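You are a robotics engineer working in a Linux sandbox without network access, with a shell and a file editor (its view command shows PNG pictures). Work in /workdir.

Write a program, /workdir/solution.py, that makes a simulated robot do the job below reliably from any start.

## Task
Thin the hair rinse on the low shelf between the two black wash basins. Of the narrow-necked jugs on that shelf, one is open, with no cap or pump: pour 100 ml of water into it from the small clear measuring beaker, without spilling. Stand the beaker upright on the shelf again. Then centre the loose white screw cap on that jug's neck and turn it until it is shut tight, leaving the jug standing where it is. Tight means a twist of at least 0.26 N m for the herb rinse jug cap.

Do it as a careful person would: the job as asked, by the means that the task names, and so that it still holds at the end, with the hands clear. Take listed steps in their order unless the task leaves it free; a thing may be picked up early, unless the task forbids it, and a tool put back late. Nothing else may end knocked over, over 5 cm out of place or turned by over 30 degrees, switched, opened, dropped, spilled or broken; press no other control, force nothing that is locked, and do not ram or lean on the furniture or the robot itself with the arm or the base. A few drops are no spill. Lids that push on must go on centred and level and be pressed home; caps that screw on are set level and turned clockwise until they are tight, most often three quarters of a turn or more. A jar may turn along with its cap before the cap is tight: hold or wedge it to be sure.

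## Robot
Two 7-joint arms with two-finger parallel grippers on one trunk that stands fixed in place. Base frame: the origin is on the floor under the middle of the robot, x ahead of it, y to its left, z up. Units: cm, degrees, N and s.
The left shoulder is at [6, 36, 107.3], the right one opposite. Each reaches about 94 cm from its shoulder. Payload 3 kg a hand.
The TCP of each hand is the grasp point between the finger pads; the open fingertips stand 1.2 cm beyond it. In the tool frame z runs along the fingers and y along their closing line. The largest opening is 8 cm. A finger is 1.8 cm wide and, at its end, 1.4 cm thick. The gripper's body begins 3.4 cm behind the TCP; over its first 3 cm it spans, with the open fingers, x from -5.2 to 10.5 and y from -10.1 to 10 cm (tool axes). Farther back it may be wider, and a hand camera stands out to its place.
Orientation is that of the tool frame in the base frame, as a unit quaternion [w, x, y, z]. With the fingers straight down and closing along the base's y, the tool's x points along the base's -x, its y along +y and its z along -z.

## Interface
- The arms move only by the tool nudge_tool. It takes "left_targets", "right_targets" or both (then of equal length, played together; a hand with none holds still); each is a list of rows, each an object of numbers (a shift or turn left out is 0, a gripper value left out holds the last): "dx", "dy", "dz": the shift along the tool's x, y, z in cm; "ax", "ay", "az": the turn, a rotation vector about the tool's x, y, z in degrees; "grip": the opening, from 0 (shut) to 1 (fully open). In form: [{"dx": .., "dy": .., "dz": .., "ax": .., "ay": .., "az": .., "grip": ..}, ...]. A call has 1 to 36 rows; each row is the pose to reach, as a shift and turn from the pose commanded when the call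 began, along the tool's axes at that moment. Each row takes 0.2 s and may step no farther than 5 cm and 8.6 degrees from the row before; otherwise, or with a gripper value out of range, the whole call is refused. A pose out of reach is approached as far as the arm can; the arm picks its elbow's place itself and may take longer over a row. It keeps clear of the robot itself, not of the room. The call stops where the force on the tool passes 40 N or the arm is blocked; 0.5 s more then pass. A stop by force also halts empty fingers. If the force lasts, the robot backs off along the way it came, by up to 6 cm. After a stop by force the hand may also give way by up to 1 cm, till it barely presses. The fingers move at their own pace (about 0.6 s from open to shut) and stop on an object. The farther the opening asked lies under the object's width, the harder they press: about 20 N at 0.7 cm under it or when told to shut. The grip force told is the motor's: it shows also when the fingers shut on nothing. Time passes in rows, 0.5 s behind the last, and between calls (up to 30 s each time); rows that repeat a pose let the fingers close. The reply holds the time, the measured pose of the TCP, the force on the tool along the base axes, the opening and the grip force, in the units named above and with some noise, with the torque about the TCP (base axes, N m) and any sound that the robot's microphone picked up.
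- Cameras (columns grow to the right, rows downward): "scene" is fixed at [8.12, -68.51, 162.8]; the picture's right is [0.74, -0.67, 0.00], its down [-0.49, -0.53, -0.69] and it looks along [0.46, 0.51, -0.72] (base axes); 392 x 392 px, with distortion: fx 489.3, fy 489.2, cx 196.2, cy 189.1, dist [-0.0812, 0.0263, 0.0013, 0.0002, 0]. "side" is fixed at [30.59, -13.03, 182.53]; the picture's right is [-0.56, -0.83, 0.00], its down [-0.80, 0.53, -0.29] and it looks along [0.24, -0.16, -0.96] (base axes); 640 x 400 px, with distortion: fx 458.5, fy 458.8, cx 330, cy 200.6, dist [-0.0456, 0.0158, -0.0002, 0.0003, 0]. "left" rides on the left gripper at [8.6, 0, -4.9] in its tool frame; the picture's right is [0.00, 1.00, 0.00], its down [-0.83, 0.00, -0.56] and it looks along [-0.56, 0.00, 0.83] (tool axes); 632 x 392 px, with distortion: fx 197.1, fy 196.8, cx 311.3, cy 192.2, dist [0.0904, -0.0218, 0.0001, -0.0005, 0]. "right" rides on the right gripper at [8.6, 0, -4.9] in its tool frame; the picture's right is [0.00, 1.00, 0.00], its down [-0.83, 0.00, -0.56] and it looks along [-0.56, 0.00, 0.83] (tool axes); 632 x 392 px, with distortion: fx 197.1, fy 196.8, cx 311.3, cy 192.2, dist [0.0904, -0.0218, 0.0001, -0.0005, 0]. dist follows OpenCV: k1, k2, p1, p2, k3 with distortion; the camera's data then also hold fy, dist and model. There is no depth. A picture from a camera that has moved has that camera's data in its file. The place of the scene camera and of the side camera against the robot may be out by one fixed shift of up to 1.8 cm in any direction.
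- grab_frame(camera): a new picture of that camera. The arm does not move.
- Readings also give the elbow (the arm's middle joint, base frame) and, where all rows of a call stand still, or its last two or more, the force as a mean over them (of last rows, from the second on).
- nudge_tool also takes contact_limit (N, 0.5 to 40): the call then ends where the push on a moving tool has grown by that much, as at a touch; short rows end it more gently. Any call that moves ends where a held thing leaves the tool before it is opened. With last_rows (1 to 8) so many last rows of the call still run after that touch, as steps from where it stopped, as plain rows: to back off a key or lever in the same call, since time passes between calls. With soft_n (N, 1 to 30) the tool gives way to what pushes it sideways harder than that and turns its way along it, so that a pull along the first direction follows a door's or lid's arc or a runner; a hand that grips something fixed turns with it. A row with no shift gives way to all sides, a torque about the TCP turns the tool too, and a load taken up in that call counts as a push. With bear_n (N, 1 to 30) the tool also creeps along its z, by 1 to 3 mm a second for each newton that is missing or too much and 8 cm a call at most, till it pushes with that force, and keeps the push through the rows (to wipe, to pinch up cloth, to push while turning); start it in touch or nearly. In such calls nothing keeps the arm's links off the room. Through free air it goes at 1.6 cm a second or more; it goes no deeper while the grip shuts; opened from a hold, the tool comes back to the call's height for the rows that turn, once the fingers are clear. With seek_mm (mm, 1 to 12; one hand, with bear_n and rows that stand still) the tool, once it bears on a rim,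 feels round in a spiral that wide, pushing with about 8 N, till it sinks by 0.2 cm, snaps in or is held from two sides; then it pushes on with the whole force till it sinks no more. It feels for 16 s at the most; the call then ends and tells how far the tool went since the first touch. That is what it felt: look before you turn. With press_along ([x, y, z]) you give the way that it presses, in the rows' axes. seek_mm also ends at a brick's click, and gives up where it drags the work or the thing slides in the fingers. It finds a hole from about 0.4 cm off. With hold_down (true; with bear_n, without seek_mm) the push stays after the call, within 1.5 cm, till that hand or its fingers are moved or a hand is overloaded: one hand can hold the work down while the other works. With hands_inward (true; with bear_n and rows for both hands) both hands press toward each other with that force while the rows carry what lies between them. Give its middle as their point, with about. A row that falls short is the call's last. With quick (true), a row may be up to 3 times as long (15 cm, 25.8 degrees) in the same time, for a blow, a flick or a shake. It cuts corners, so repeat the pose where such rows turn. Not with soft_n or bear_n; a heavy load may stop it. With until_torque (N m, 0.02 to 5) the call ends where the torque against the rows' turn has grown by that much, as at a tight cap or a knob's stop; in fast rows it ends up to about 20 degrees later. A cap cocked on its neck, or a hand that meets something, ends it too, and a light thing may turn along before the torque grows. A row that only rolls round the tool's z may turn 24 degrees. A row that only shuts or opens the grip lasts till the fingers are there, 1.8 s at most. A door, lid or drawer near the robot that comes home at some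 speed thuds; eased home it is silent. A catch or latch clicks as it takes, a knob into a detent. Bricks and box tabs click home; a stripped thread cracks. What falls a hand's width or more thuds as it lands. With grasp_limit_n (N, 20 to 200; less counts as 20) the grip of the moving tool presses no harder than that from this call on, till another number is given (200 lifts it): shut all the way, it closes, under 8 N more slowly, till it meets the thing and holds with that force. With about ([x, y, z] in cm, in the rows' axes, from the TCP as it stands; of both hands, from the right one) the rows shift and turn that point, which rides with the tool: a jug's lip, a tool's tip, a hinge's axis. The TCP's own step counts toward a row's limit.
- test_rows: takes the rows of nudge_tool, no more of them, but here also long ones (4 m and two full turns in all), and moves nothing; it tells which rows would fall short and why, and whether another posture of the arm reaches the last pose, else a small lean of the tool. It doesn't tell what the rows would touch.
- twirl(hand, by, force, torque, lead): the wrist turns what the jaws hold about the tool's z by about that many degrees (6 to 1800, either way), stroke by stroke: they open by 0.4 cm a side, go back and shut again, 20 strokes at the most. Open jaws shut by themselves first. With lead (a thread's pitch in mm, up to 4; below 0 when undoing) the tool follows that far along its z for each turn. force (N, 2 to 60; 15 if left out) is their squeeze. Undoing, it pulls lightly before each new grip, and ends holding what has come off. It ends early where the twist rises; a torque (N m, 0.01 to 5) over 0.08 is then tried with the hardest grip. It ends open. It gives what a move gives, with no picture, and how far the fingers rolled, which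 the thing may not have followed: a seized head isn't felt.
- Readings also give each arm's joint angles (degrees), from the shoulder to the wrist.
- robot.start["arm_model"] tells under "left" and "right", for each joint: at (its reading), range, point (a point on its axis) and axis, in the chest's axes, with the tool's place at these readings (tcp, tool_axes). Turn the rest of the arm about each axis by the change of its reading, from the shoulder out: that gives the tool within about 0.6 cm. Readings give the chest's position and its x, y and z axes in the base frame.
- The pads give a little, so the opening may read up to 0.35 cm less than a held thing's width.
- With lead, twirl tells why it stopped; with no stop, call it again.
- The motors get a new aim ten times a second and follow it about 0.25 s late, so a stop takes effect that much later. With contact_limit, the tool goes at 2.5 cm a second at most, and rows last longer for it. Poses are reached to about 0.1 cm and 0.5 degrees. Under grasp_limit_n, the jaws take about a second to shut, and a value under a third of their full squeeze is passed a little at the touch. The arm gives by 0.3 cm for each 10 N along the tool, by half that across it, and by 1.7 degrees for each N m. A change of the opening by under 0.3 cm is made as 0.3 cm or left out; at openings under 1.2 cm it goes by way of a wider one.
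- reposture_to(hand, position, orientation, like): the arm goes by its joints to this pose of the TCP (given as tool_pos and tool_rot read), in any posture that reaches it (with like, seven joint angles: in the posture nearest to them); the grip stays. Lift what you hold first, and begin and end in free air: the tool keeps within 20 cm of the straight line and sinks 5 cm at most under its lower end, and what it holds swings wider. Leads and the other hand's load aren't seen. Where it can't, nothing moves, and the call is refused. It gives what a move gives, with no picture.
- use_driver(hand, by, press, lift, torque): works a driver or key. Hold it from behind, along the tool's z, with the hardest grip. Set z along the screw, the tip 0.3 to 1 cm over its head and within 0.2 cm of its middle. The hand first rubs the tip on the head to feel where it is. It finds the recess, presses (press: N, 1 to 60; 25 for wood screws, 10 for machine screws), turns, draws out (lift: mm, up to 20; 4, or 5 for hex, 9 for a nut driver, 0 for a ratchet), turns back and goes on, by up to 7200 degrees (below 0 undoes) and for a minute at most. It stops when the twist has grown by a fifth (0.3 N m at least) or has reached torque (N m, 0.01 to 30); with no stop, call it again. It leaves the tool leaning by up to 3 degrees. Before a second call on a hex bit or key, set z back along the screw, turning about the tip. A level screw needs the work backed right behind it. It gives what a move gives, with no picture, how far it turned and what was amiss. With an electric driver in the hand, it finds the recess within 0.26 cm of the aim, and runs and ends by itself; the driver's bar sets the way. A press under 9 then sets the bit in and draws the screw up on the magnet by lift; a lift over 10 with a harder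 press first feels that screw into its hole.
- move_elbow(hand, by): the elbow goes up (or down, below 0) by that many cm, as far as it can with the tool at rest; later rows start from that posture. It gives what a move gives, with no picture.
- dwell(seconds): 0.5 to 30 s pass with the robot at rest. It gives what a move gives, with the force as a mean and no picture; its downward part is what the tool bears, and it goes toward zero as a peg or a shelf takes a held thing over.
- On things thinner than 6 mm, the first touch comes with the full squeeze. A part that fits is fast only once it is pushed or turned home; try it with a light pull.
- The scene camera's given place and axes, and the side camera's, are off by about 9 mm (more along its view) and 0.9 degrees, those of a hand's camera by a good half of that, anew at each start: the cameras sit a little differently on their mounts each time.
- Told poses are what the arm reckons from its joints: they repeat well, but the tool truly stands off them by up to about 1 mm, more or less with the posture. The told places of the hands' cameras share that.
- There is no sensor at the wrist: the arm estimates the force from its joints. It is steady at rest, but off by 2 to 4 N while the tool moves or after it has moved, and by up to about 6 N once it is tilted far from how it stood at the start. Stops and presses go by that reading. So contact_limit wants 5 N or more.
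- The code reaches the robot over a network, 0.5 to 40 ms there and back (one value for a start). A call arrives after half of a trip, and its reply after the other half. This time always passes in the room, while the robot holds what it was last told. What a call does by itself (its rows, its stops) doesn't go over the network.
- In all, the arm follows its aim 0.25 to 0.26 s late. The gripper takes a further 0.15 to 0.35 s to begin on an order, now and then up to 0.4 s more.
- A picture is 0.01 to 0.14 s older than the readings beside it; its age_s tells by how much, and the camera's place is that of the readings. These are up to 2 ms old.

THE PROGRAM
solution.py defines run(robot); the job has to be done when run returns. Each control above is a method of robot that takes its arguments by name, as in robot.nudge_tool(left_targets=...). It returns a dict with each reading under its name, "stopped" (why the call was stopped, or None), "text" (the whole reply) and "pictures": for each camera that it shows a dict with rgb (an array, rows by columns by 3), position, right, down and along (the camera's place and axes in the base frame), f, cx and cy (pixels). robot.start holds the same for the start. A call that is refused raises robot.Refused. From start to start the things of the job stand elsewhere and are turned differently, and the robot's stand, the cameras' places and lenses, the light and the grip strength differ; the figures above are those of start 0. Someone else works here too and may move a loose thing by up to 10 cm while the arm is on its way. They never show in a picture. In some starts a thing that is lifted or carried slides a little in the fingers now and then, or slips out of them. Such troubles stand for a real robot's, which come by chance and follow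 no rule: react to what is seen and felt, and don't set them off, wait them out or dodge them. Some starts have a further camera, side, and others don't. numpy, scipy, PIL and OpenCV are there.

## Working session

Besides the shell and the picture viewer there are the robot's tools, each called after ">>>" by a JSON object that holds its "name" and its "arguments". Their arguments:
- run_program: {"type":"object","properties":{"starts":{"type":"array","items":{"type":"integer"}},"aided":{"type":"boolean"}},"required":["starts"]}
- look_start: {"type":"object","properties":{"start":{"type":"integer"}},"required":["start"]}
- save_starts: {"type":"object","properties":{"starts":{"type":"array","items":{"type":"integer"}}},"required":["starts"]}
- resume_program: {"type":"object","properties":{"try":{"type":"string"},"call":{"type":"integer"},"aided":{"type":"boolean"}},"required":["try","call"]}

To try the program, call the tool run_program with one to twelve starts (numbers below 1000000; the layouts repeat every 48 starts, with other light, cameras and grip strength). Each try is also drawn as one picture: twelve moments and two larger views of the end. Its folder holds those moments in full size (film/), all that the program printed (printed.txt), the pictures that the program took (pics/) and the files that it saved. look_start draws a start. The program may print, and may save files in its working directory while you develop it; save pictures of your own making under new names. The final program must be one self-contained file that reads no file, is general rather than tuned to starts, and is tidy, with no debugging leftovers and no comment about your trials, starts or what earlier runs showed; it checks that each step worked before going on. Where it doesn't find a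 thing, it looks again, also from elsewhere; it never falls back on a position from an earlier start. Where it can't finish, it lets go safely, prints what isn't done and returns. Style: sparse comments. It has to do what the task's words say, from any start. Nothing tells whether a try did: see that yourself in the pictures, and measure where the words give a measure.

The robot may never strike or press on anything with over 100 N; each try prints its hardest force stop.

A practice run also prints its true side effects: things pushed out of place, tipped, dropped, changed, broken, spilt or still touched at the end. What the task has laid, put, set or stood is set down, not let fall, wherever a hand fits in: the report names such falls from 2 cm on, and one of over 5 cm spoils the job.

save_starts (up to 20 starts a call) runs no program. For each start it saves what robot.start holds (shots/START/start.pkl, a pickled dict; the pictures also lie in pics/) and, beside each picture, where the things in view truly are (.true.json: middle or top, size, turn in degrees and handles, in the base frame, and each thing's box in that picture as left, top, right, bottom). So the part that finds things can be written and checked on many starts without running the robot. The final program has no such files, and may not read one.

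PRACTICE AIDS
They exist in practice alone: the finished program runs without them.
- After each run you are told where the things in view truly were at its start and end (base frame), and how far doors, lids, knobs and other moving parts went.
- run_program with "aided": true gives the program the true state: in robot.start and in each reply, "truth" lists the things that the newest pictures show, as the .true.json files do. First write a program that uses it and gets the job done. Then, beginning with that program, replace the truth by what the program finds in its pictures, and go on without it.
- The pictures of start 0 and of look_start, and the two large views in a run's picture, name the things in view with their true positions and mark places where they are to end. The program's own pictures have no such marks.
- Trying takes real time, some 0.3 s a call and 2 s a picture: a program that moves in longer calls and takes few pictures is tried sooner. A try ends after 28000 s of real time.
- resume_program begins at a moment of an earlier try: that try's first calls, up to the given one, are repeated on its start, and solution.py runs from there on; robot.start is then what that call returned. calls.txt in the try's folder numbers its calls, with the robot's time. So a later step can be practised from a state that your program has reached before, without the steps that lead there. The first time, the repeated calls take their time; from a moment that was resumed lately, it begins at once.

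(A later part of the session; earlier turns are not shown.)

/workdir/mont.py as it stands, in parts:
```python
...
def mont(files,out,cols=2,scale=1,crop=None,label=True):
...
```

```bash
cd /workdir; cat cal0.py t4.py ex2.py ex4.py ex5.py
```

```text
import numpy as np, cv2, time, itertools
from scipy.optimize import least_squares
from scipy.spatial.transform import Rotation as Rot
from lib_geo import *
def axes(c): return np.column_stack([c['right'],c['down'],c['along']])
def norm_pts(c,uv):
    K=np.array([[c['f'],0,c['cx']],[0,c['fy'],c['cy']],[0,0,1.]])
    n=cv2.undistortPointsIter(np.asarray(uv,float).reshape(-1,1,2),K,np.asarray(c['dist'],float),None,None,(3,30,1e-9)).reshape(-1,2)
    return np.c_[n,np.ones(len(n))]
def feats(c):
    g=cv2.cvtColor(c['rgb'],cv2.COLOR_RGB2GRAY)
    g=cv2.createCLAHE(2.0,(6,4)).apply(g)
    k,d=cv2.SIFT_create(2500,contrastThreshold=0.015,enable_precise_upscale=True).detectAndCompute(g,None)
    d=np.sqrt(d/d.sum(1,keepdims=True))
    return norm_pts(c,[p.pt for p in k]),d
def fixed(c,x):
    c=dict(c); A=axes(c); c['position']=c['position']+A@x[:3]
    A=A@Rot.from_rotvec(np.radians(x[3:6])).as_matrix(); c['right'],c['down'],c['along']=A.T; return c
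def samp(Pa,Aa,Pb,Ab,a,b):
    t=Pb-Pa; E=Aa.T@np.array([[0,-t[2],t[1]],[t[2],0,-t[0]],[-t[1],t[0],0]])@Ab
    la=b@E.T; lb=a@E
    return (a*la).sum(1)/np.sqrt((la[:,:2]**2).sum(1)+(lb[:,:2]**2).sum(1))
def calibrate(V,per_view=True,verbose=False):
    F=[feats(c) for c in V]; M=[]
    for i,j in itertools.combinations(range(len(V)),2):
        S=F[i][1]@F[j][1].T; n=S.argmax(1); top=np.sort(S,1)[:,-2:]
        ok=((2-2*top[:,1])<0.8**2*(2-2*top[:,0]))&(S.argmax(0)[n]==np.arange(len(n)))
        a,b=F[i][0][ok],F[j][0][n[ok]]
        e=samp(V[i]['position'],axes(V[i]),V[j]['position'],axes(V[j]),a,b)*197
        k=(np.abs(e)<8)&(np.linalg.norm(a-b,axis=1)>.02)
        if k.sum()>8: M.append((i,j,a[k],b[k]))
    def res(x):
        C=[fixed(c,x[:6]+(x[6+6*i:12+6*i] if len(x)>6 else 0)) for i,c in enumerate(V)]; A=[axes(c) for c in C]
        return np.concatenate([samp(C[i]['position'],A[i],C[j]['position'],A[j],a,b)*197 for i,j,a,b in M])
    x=np.zeros(6)
    for sc in (2,.5): x=least_squares(lambda x:np.r_[res(x),x/2],x,loss='cauchy',f_scale=sc).x
    e=res(x); 
    if verbose: print('n',len(e),'inl',(abs(e)<1).sum(),'mad',np.median(abs(e)).round(2),x.round(2))
    if per_view:
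        w=np.tile([1/.02]*3+[1/.03]*3,len(V))*.5
        def f(x):
            e=res(x); return np.r_[np.sign(e)*np.sqrt(.25*np.log1p(e*e/.25)+1e-12),x[6:]*w]
        s=least_squares(f,np.r_[x,np.zeros(6*len(V))]); x=s.x; e=res(x)
        if verbose: print('  per view mad',np.median(abs(e)).round(2),x[:6].round(2),'sd',(np.sqrt(np.diag(np.linalg.inv(s.jac.T@s.jac)))[:6]*.5).round(2),'view rms',x[6:].reshape(-1,6).std(0).round(3))
    return x[:6]
if __name__=='__main__':
    d='runs/008_start4/'
    V=[load(d+f's{i}.pkl') for i in range(9)]
    for sub in (range(9),[0,1,3,4,5,7],[0,1,4,7,8],[0,3,4,5],[0,1,2,6,7,8]):
        t=time.time(); x=calibrate([V[i] for i in sub],verbose=True); print(list(sub),round(time.time()-t,1))
    x=calibrate(V); np.save('cal4.npy',x)
    from mont import mont
    ims=[]
    for c in V:
        c=fixed(c,x); i=np.hstack([ortho(c,92.3,69.5,75.5,-34.45,-28.45,0.03),ortho(c,67.3,55,61,-32,-26,0.03)])
        cv2.drawMarker(i,(100,100),(0,0,255)); cv2.circle(i,(300,100),70,(0,0,255)); ims.append(i)
    mont(ims,'v/a.png',3)
    V=[load(f'runs/004_start0/a{i}.pkl') for i in range(6)]+[load(f'runs/005_start0/b{i}.pkl') for i in range(3)]
    np.save('cal0.npy',calibrate(V,verbose=True))
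from cal0 import *
from mont import mont
from scipy.optimize import minimize, brentq
from lib_motion import rotv,unit
x=np.load('cal0.npy')
H=10.;RT=3.25;RB=2.55;FLOOR=.2
def rin(h): return RB+(RT-RB)*h/H
def volume(h0,tilt):
    h=FLOOR+(H-FLOOR)*(np.arange(400)+.5)/400; r=rin(h)
    u=np.clip((h-h0)/max(np.tan(np.radians(tilt)),1e-4)/r,-1,1)
    return (r*r*(np.arccos(u)-u*np.sqrt(1-u*u))).sum()*(H-FLOOR)/400
def held(tilt): return volume(H-RT*np.tan(np.radians(tilt)),tilt)
def sample(img,uv):
    uv=uv.astype(np.float32); s=uv.shape[:-1]; uv=uv.reshape(-1,s[-1],2)
    return cv2.remap(img,uv[...,0],uv[...,1],cv2.INTER_LINEAR,borderMode=cv2.BORDER_REPLICATE).reshape(s+img.shape[2:])
def tool(c):
    w,a,b,d=c['reading']['right_tool_rot']; return np.array(c['reading']['right_tool_pos']),Rot.from_quat([a,b,d,w]).as_matrix()
th=np.linspace(0,2*np.pi,128,endpoint=False); U=np.c_[0*th,np.sin(th),np.cos(th)]
def rim(c,v,radii):
    p,R=tool(c); Q=R@rotv([0,v[3],v[4]]); return (p+R@v[:3])+np.asarray(radii)[:,None,None]*(U@Q.T)
def fit_rim(c):
    g=cv2.GaussianBlur(c['rgb'].astype(np.float32).mean(2),(0,0),.7)
    def sc(v):
        a,m,b=sample(g,project(c,rim(c,v,[3.14,3.29,3.44]))); return -np.mean(np.tanh((m-a)/10)+np.tanh((m-b)/10))
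    G=[np.array([d,0,e,t,0]) for d in np.arange(2.6,4.3,.1) for e in np.arange(0,1.2,.1) for t in (-4,0,4)]
    G.sort(key=sc); best=None
    for v in G[:4]:
        s=minimize(sc,v,method='Nelder-Mead',options=dict(initial_simplex=v+np.r_[np.zeros((1,5)),np.diag([.08,.08,.08,1.5,1.5])],xatol=.005,fatol=1e-3))
        if best is None or s.fun<best.fun: best=s
    return best.x,-best.fun
def water_edge(c,v,h0):
    p,R=tool(c); Q=R@rotv([0,v[3],v[4]]); a=Q[:,0]; foot=p+R@v[:3]-H*a; u=U@Q.T
    k=(RT-RB)/H; h=(h0*a[2]-RB*u[:,2])/(a[2]+k*u[:,2])
    return foot+h[:,None]*a+rin(h)[:,None]*u,h,np.degrees(np.arccos(a[2]))
def fit_level(c,v):
    f=cv2.GaussianBlur(c['rgb'].astype(np.float32),(0,0),.7); teal=(f[...,1]+f[...,2])/2-f[...,0]
    hs=np.arange(-10,8,.02); S=[]
    for h0 in hs:
        P,h,t=water_edge(c,v,h0); uv=project(c,P); T=np.roll(uv,-1,0)-np.roll(uv,1,0); n=np.c_[T[:,1],-T[:,0]]/np.linalg.norm(T,axis=1)[:,None]
        n*=np.sign((n[0]*(uv[0]-uv[64])).sum()); ok=(np.cos(th)>0.1)&(h>FLOOR+.1)&(h<H)
        i,o=sample(teal,np.stack([uv-1.5*n,uv+1.5*n])); S.append(np.tanh((i-o)/8)[ok].sum()/max(ok.sum(),25))
    k=int(np.argmax(S)); return hs[k],S[k],volume(hs[k],t),t
if __name__=='__main__':
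  print([(t,round(held(t),1)) for t in range(50,86,3)])
  ims=[]
  for n in ['b4','b5','b6','b7','r44','r50','r56','r59','r65','r71','r99','r100','c0']:
    c=fixed(load(f'runs/007_start0/{n}.pkl'),x); v,s=fit_rim(c); h0,ss,V,t=fit_level(c,v)
    print(n,v.round(2),round(s,2),'h',round(h0,2),round(ss,2),'V',round(V,1),'tilt',round(t,1),'held',round(held(t),1))
    im=cv2.resize(c['rgb'][...,::-1],None,fx=2,fy=2,interpolation=cv2.INTER_CUBIC)
    for p in project(c,rim(c,v,[3.29])[0])[::3]: cv2.circle(im,tuple(np.round(p*2+.5).astype(int)),1,(0,0,255),-1)
    P,h,_=water_edge(c,v,h0)
    for p in project(c,P[h>FLOOR])[::3]: cv2.circle(im,tuple(np.round(p*2+.5).astype(int)),1,(255,0,255),-1)
    if n in('b4','b7','r56','r99','r100','c0'): ims.append(im[320:,350:890])
  mont(ims,'v/a.png',3)
def run(robot):
    b = Bot(robot); K=Kin('right',robot.start)
    T = {t['name']: t for t in robot.start['truth']}
    J = np.array(T['herb rinse jug']['centre']); B = np.array(T['measuring beaker']['centre'])
    N=np.array([J[0]+.1,J[1]+.1,92.3])
    b.move('left', b.pose('left')[0] + [-8, 25, 0])
    psi=-20; R=side(psi); z=R[:,2]; e=0.4; d=3.5
    G=np.array([B[0],B[1],75.5-d])-e*z
    p=G-8*z+[0,0,14]
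    q,ok=K.ik(p,R,[60,55,-15,130,-110,80,10],60,.5)
    b.call('reposture_to',hand='right',position=p.tolist(),orientation=quat(R),like=q.tolist())
    b.move('right',G-4*z+[0,0,2],R)
    b.move('right',G,R,step=1)
    b.call('nudge_tool',right_targets=[{'grip':0}]*3); b.snap('right','b4')
    b.move('right',G+[0,0,6],R,step=.5); show(b,'lift'); tb(b.snap('right','b5'))
    if b.last['right_width']<6: return
    lip=np.array([d,0,e+3.25])
    def pose(t,h,back):
        Rt=side(psi,t); return N+[0,0,h]-back*z-Rt@lip,Rt
    b.move('right',G+[0,0,18],side(psi,15),step=1.5)
    p,Rt=pose(30,5,7); b.move('right',p,Rt,step=1.5); show(b,'near'); tb(b.snap('right','b6'))
    b.move('left',N+[-4,25,16],frame([0,-.35,-1],[0,1,0])); show(b,'left','left')
    p,Rt=pose(38,2.5,.6); b.move('right',p,Rt,step=1); show(b,'over'); tb(b.snap('right','b7')); b.snap('left','l7')
    for t in range(44,73,3):
        p,Rt=pose(t,np.interp(t,[40,55,70],[2,1.3,1.0]),.6); b.move('right',p,Rt,astep=.5); show(b,f'tilt{t}')
        tb(b.snap('right',f'r{t}')); b.snap('left',f'l{t}')
    b.call('dwell',seconds=3); b.snap('right','r99'); b.snap('left','l99')
    p,Rt=pose(38,2.5,.6); b.move('right',p,Rt,astep=3); b.snap('right','r100')
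    p,Rt=pose(30,5,7); b.move('right',p,Rt,step=1.5)
    b.move('right',G+[0,0,18],side(psi,15),step=1.5)
    b.move('right',G+[0,0,2],R,step=1.5); tb(b.snap('right','c0'))
    b.move('right',G+[0,0,-.5],R,step=.3,contact_limit=6); show(b,'down')
    b.call('nudge_tool',right_targets=[{'grip':1}]*3)
    b.move('right',G-4*z+[0,0,2],R,step=1); b.snap('right','c1')
def run(robot):
    b = Bot(robot)
    T = {t['name']: t for t in robot.start['truth']}
    J = np.array(T['herb rinse jug']['centre']); B = np.array(T['measuring beaker']['centre'])
    N=np.array([J[0]+.1,J[1]+.05,92.3])
    b.move('left', b.pose('left')[0] + [-8, 25, 0])
    views=[([-12,0,16],down()),([-8,2,12],down(45)),([-3,6,9],down(90)),([-12,0,10],down(30,(-25,0))),([-14,0,8],down(0,(0,-20))),([-12,0,10],down(-30,(25,0))),([-3,-6,9],down(-90)),([-8,-2,12],down(-45)),([-6,0,7],down())]
    for i,(o,R) in enumerate(views):
        b.move('right',N+o,R); b.call('dwell',seconds=.5); r=b.snap('right',f's{i}'); show(b,f's{i}')
        for t in r['truth']: T[t['name']]=t
    C=np.array(T['herb rinse jug cap']['centre'])
    b.move('right',[C[0]-2,C[1]+1,99],down())
    b.move('right',[C[0]-1,C[1]+1,76],down()); b.snap('right','c0')
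    b.move('right',[C[0],C[1],71],down(),step=1); b.snap('right','c1')
    b.move('right',[C[0],C[1],67.0],down(),step=.5,contact_limit=8); show(b,'at'); b.snap('right','c2')
    b.call('nudge_tool',right_targets=[{'grip':0}]*2); show(b,'shut'); b.snap('right','c3')
    b.move('right',[C[0],C[1],71],down(),step=.5)
    b.move('right',[C[0],C[1]+1,96],down(),step=1.5); tb(b.snap('right','c4'),['herb'])
    b.move('right',N+[0,0,2.5],down(),step=1); b.move('right',N+[0,0,2.5],down()); show(b,'over'); tb(b.snap('right','c5'),['herb'])
    b.move('right',N+[0,0,-.6],down(),step=.15,contact_limit=6); show(b,'on'); tb(b.snap('right','c6'),['herb'])
    b.call('nudge_tool',right_targets=[{}]*5,bear_n=10); show(b,'bear'); tb(b.snap('right','c7'),['herb'])
    b.call('twirl',hand='right',by=720,force=15,torque=0.4,lead=3); show(b,'twirl'); tb(b.snap('right','c8'),['herb'])
def st(b,tag):
    r=b.last; T={x['name']:x for x in r['truth']}
    j=T.get('herb rinse jug',{}); c=T.get('herb rinse jug cap',{})
    p,R=b.pose('right')
    print(tag,p[2],'%.1f'%np.degrees(np.arctan2(-R[1,0],-R[0,0])),'F',r['right_ft_force'],'Mz',r['right_moment'][2],'jug',j.get('yaw'),'rel',(c['yaw']-j['yaw']-4)%360-360,c['centre'][:2])
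def run(robot):
    b = Bot(robot); P=b.pose('right')[0]; robot.grab_frame(camera='right')
    def regrip(yaw,z):
        b.call('nudge_tool',right_targets=[{'grip':.7}]*4)
        b.move('right',[P[0],P[1],z],down(yaw),astep=8); b.move('right',[P[0],P[1],z],down(yaw),astep=8)
        b.call('nudge_tool',right_targets=[{'grip':0}]*2)
    z=92.45
    for s in range(3):
        regrip(40,z)
        z-=.08; b.move('right',[P[0],P[1],z-.1],down(-37),astep=4)
    regrip(45,z); st(b,'grip')
    b.call('nudge_tool',right_targets=[{}]*8,bear_n=29); st(b,'press')
    for k in range(28):
        b.call('nudge_tool',right_targets=[{'az':a} for a in (1.5,3)],bear_n=29); st(b,'')
```

```bash
cd /workdir; cat tab.py mont.py kin.py; cat shots/0/pics/000_right.true.json | head -60; ls shots/0/pics runs/008_start4 runs/008_start4/* | head -80
```

```text
import json,pickle,glob,sys
names=set()
for s in range(48):
    try: d=pickle.load(open(f'shots/{s}/start.pkl','rb'))
    except Exception: continue
    T={}
    for f in glob.glob(f'shots/{s}/pics/*.true.json'):
        for t in json.load(open(f))['things']: T[t['name']]=t
    names|=set(T)
    j=T['herb rinse jug']; b=T['measuring beaker']; sh=T['shampoo shelf']
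    print(f"{s:2d} {'S' if 'side' in d['pictures'] else '-'} shelf{sh['top']} {sh['yaw']} jug{j['centre']} {j['yaw']} bk{b['centre'][:2]} rel({b['centre'][0]-j['centre'][0]:.1f},{b['centre'][1]-j['centre'][1]:.1f}) {b['yaw']} {b['size']}", [ (n,t['centre']) for n,t in T.items() if 'herb' in n and 'cap' in n])
print(names)
import sys,cv2,numpy as np
def mont(files,out,cols=2,scale=1,crop=None,label=True):
    ims=[]
    for f in files:
        im=cv2.imread(f) if isinstance(f,str) else f
        if crop: im=im[crop[1]:crop[3],crop[0]:crop[2]]
        im=cv2.resize(im,None,fx=scale,fy=scale,interpolation=cv2.INTER_CUBIC if scale>1 else cv2.INTER_AREA)
        if label and isinstance(f,str): cv2.putText(im,f[-34:],(3,12),0,0.4,(0,255,255),1)
        ims.append(im)
    h=max(i.shape[0] for i in ims);w=max(i.shape[1] for i in ims)
    rows=(len(ims)+cols-1)//cols
    M=np.zeros((rows*h,cols*w,3),np.uint8)
    for k,i in enumerate(ims): M[k//cols*h:k//cols*h+i.shape[0],k%cols*w:k%cols*w+i.shape[1]]=i
    cv2.imwrite(out,M)
if __name__=='__main__':
    mont(sys.argv[4:],sys.argv[1],int(sys.argv[2]),float(sys.argv[3]))
import numpy as np,pickle
from scipy.spatial.transform import Rotation as Rot
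from lib_motion import frame,rotv,turn_of,unit
S=pickle.load(open('shots/0/start.pkl','rb'))
def rod(a,t):
    K=np.array([[0,-a[2],a[1]],[a[2],0,-a[0]],[-a[1],a[0],0]]); return np.eye(3)+np.sin(t)*K+(1-np.cos(t))*K@K
class Kin:
    def __init__(s,h,start=S):
        m=start['arm_model'][h]; o=np.array([0,0,107.3])
        s.at=np.array(m['at']); s.lo,s.hi=np.array(m['range']).T; s.pt=np.array(m['point'])+o; s.ax=np.array([unit(a) for a in m['axis']])
        s.tcp=np.array(m['tcp'])+o; s.R=np.array(m['tool_axes']).T
        U,_,V=np.linalg.svd(s.R); s.R=U@V
    def fk(s,q):
        R=np.eye(3);t=np.zeros(3);P=[];A=[]
        for i in range(7):
            p=R@s.pt[i]+t;a=R@s.ax[i];P.append(p);A.append(a)
            Q=rod(a,np.radians(q[i]-s.at[i]));R=Q@R;t=Q@(t-p)+p
        return R@s.tcp+t,R@s.R,np.array(P),np.array(A)
    def ik(s,p,R,q,it=60,center=0.0):
        q=np.array(q,float)
        for k in range(it):
            t,Q,P,A=s.fk(q); e=np.r_[(p-t)/30,Rot.from_matrix(R@Q.T).as_rotvec()]
            J=np.vstack([np.cross(A,t-P).T/30,A.T])
            Ji=J.T@np.linalg.inv(J@J.T+1e-3*np.eye(6)); d=Ji@e
            if center and k<it-8:
                g=np.radians(-np.clip(30-(s.hi-q),0,None)+np.clip(30-(q-s.lo),0,None))
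                d+=center*(np.eye(7)-np.linalg.pinv(J)@J)@g
            elif np.abs(e).max()<1e-3: break
            d*=min(1,0.4/np.abs(d).max()); q=np.clip(q+np.degrees(d),s.lo,s.hi)
        return q,np.abs(e).max()<5e-3
    def margin(s,q): return np.minimum(q-s.lo,s.hi-q).min()
def side(psi,pitch=0,up=1):
    c,s_=np.cos(np.radians(psi)),np.sin(np.radians(psi)); cp,sp=np.cos(np.radians(pitch)),np.sin(np.radians(pitch))
    return frame([c*cp,s_*cp,-sp],up*np.array([c*sp,s_*sp,cp]))
{"time_s": 0.0, "things": [{"name": "measuring beaker", "centre": [51.5, -20.0, 70.5], "size": [6.8, 6.5, 10.0], "yaw": -178.0, "tilt": 0, "foot_top_z": [65.5, 75.5], "box": [395, 93, 437, 128]}, {"name": "herb rinse jug", "centre": [66.6, -30.8, 78.9], "size": [11.0, 10.9, 26.8], "yaw": -94.0, "tilt": 0, "foot_top_z": [65.5, 92.3], "box": [343, 141, 394, 213]}, {"name": "shampoo shelf", "top": [63.0, -27.0, 65.5], "size": [56.0, 26.0], "yaw": -90.0, "box": [268, 85, 501, 190]}, {"name": "shampoo pump", "centre": [69.4, -6.2, 100.0], "moves": "slides", "axis": [0.0, 0.0, -1.0], "now": -0.0, "shut_open": [0.0, 1.8], "box": [517, 217, 550, 260]}, {"name": "yellow scrub sponge", "centre": [75.5, -27.8, 124.8], "corners": [[78.4, -33.4, 125.0], [78.4, -22.2, 124.6], [72.6, -22.2, 125.0], [72.6, -33.4, 124.6]], "top_z": 126.4}, {"name": "blue shampoo jug cap", "centre": [66.7, -42.4, 91.7], "size": [4.2, 4.2, 1.8], "yaw": -94.0, "tilt": 0, "foot_top_z": [90.8, 92.6], "box": [319, 195, 339, 216]}, {"name": "left bowl tap knob", "centre": [67.5, 12.2, 93.0], "handles": [[67.5, 12.2, 93.2]], "moves": "turns", "axis": [0.0, 0.0, 1.0], "pivot": [67.5, 12.2, 89.0], "now": 0.0, "shut_open": [0.0, 90.0], "box": [578, 196, 633, 228]}, {"name": "detangler jug cap", "centre": [66.7, -18.8, 91.7], "size":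 [4.2, 4.2, 1.8], "yaw": -98.0, "tilt": 0, "foot_top_z": [90.8, 92.6], "box": [427, 195, 453, 216]}]}runs/008_start4/c0.pkl
runs/008_start4/c0.png
runs/008_start4/c1.pkl
runs/008_start4/c1.png
runs/008_start4/c2.pkl
runs/008_start4/c2.png
runs/008_start4/c3.pkl
runs/008_start4/c3.png
runs/008_start4/c4.pkl
runs/008_start4/c4.png
runs/008_start4/c5.pkl
runs/008_start4/c5.png
runs/008_start4/c6.pkl
runs/008_start4/c6.png
runs/008_start4/c7.pkl
runs/008_start4/c7.png
runs/008_start4/c8.pkl
runs/008_start4/c8.png
runs/008_start4/calls.txt
runs/008_start4/film.png
runs/008_start4/printed.txt
runs/008_start4/s0.pkl
runs/008_start4/s0.png
runs/008_start4/s1.pkl
runs/008_start4/s1.png
runs/008_start4/s2.pkl
runs/008_start4/s2.png
runs/008_start4/s3.pkl
runs/008_start4/s3.png
runs/008_start4/s4.pkl
runs/008_start4/s4.png
runs/008_start4/s5.pkl
runs/008_start4/s5.png
runs/008_start4/s6.pkl
runs/008_start4/s6.png
runs/008_start4/s7.pkl
runs/008_start4/s7.png
runs/008_start4/s8.pkl
runs/008_start4/s8.png
runs/008_start4/solution.py

runs/008_start4:
c0.pkl
c0.png
c1.pkl
c1.png
c2.pkl
c2.png
c3.pkl
c3.png
c4.pkl
c4.png
c5.pkl
c5.png
c6.pkl
c6.png
c7.pkl
c7.png
c8.pkl
c8.png
calls.txt
film
film.png
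pics
printed.txt
s0.pkl
s0.png
s1.pkl
s1.png
s2.pkl
s2.png
s3.pkl
s3.png
s4.pkl
s4.png
s5.pkl
s5.png
s6.pkl
s6.png
s7.pkl
```

```bash
cd /workdir; python -c "
from mont import mont
mont(['shots/1/pics/000_right.png','shots/1/pics/000_left.png','shots/5/pics/000_right.png','shots/5/pics/000_left.png','shots/8/pics/000_right.png','shots/8/pics/000_left.png'],'v/a.png',2)
mont(['runs/008_start4/s%d.png'%i for i in range(9)],'v/b.png',3)
"
```

```text
(no output)
```

View /workdir/v/a.png

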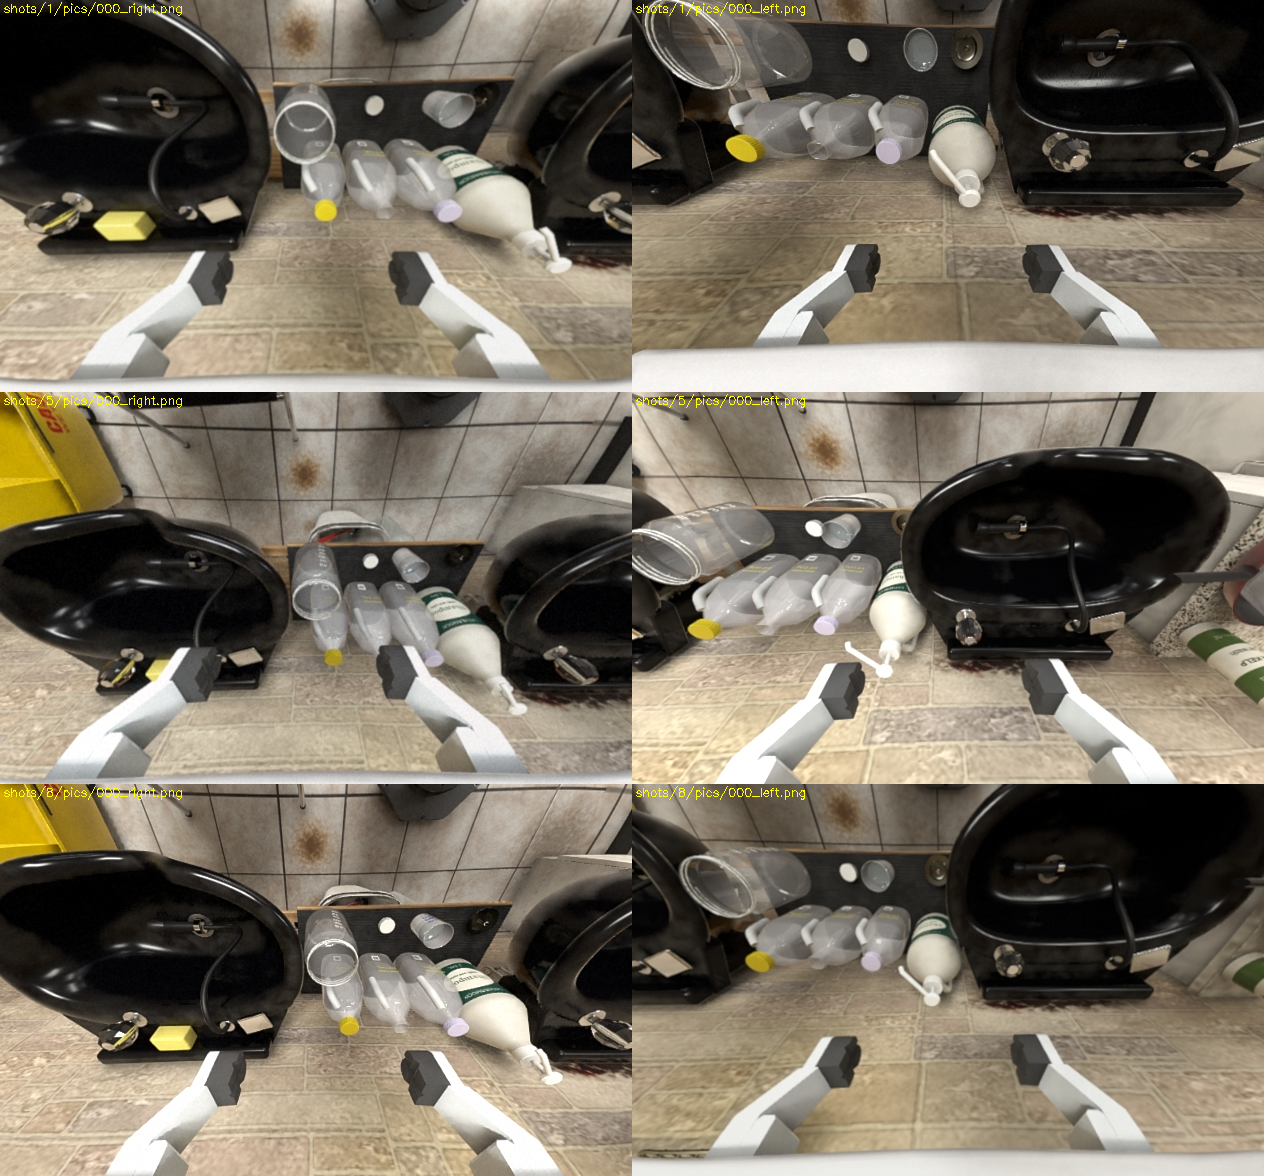

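View /workdir/v/b.png

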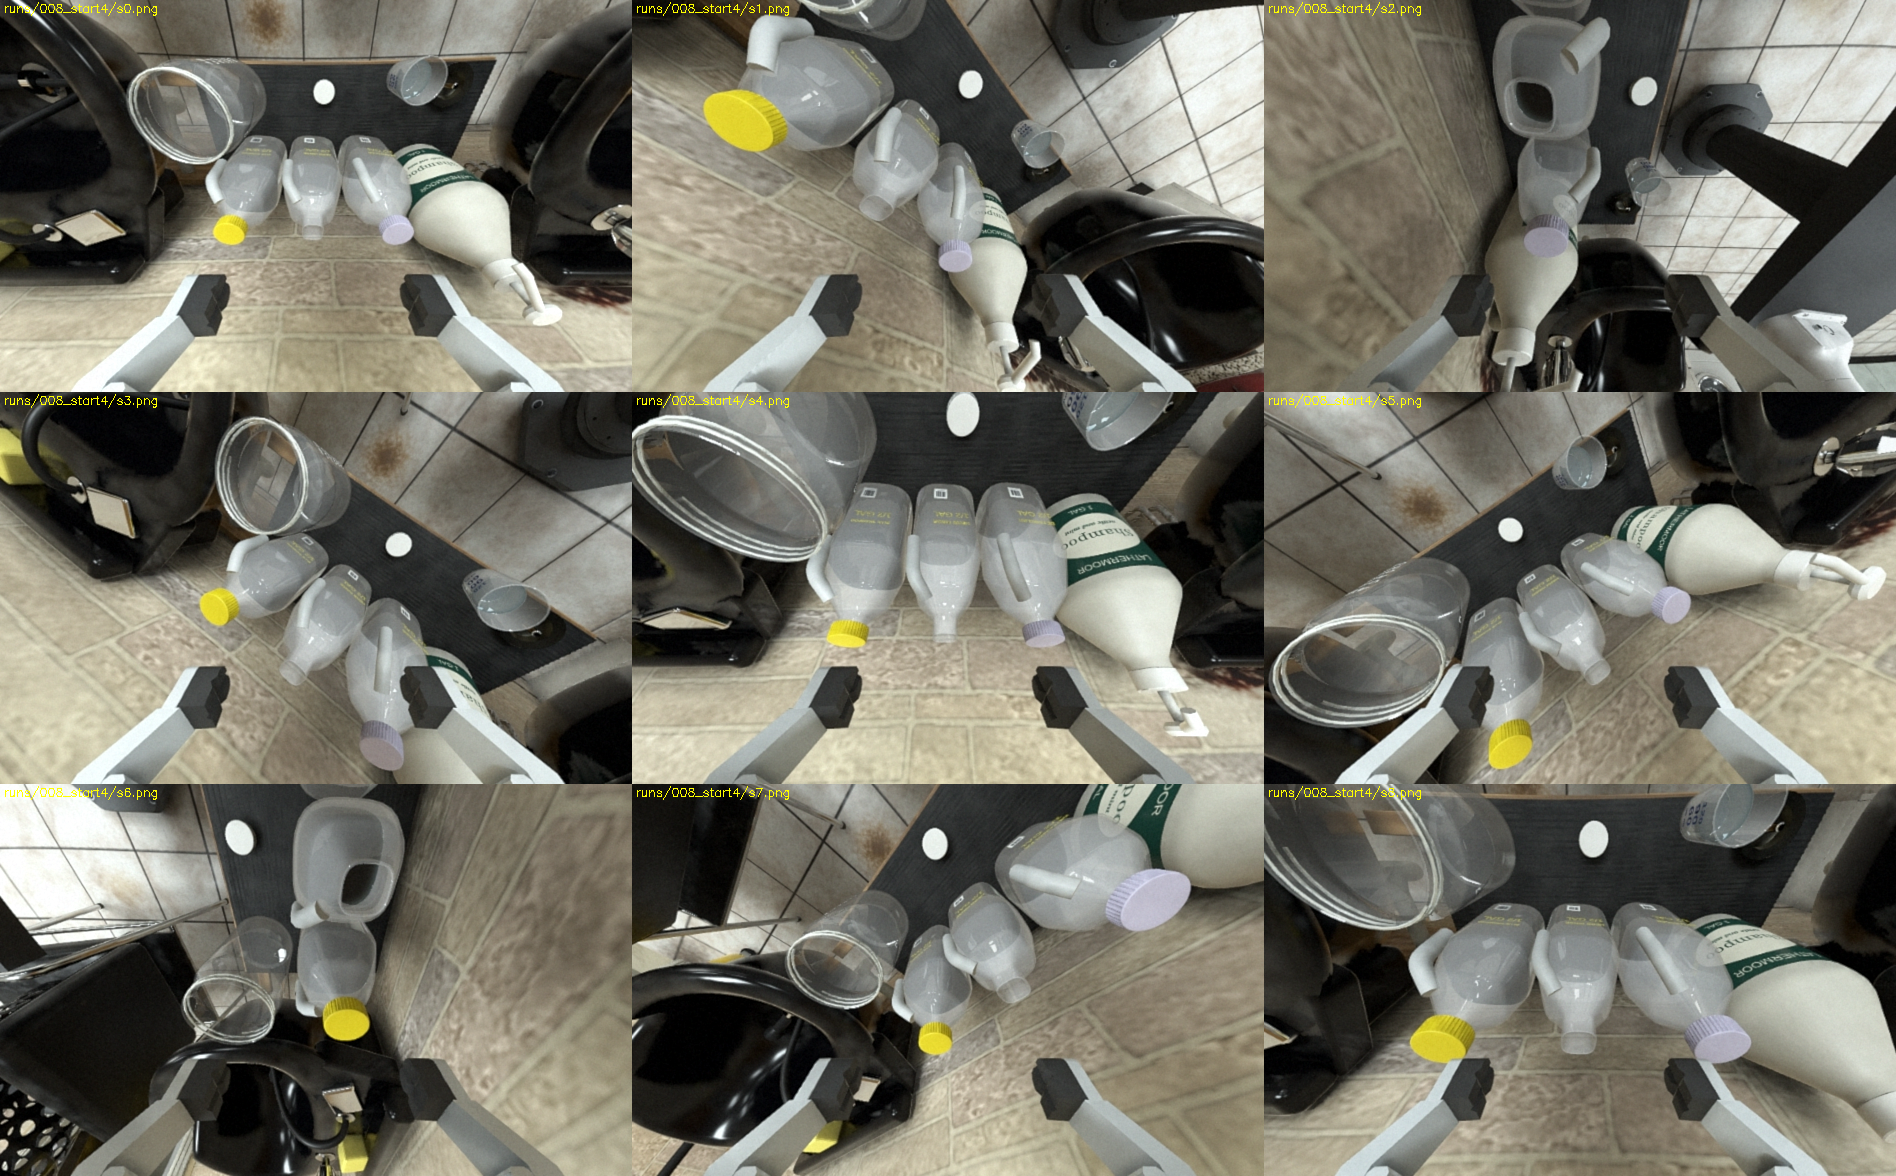

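```bash
cd /workdir; ls runs/007_start0/film runs/007_start0/*.png | head -60; python -c "
from mont import mont
d='runs/007_start0/'
mont([d+n+'.png' for n in ['b4','b6','b7','l7','r65','l65']],'v/a.png',2)
"
```

```text
runs/007_start0/b4.png
runs/007_start0/b5.png
runs/007_start0/b6.png
runs/007_start0/b7.png
runs/007_start0/c0.png
runs/007_start0/c1.png
runs/007_start0/film.png
runs/007_start0/l44.png
runs/007_start0/l47.png
runs/007_start0/l50.png
runs/007_start0/l53.png
runs/007_start0/l56.png
runs/007_start0/l59.png
runs/007_start0/l62.png
runs/007_start0/l65.png
runs/007_start0/l68.png
runs/007_start0/l7.png
runs/007_start0/l71.png
runs/007_start0/l99.png
runs/007_start0/r100.png
runs/007_start0/r44.png
runs/007_start0/r47.png
runs/007_start0/r50.png
runs/007_start0/r53.png
runs/007_start0/r56.png
runs/007_start0/r59.png
runs/007_start0/r62.png
runs/007_start0/r65.png
runs/007_start0/r68.png
runs/007_start0/r71.png
runs/007_start0/r99.png

runs/007_start0/film:
00_0s.png
01_6s.png
02_13s.png
03_21s.png
04_26s.png
05_32s.png
06_37s.png
07_43s.png
08_49s.png
09_56s.png
10_61s.png
11_61s.png
```

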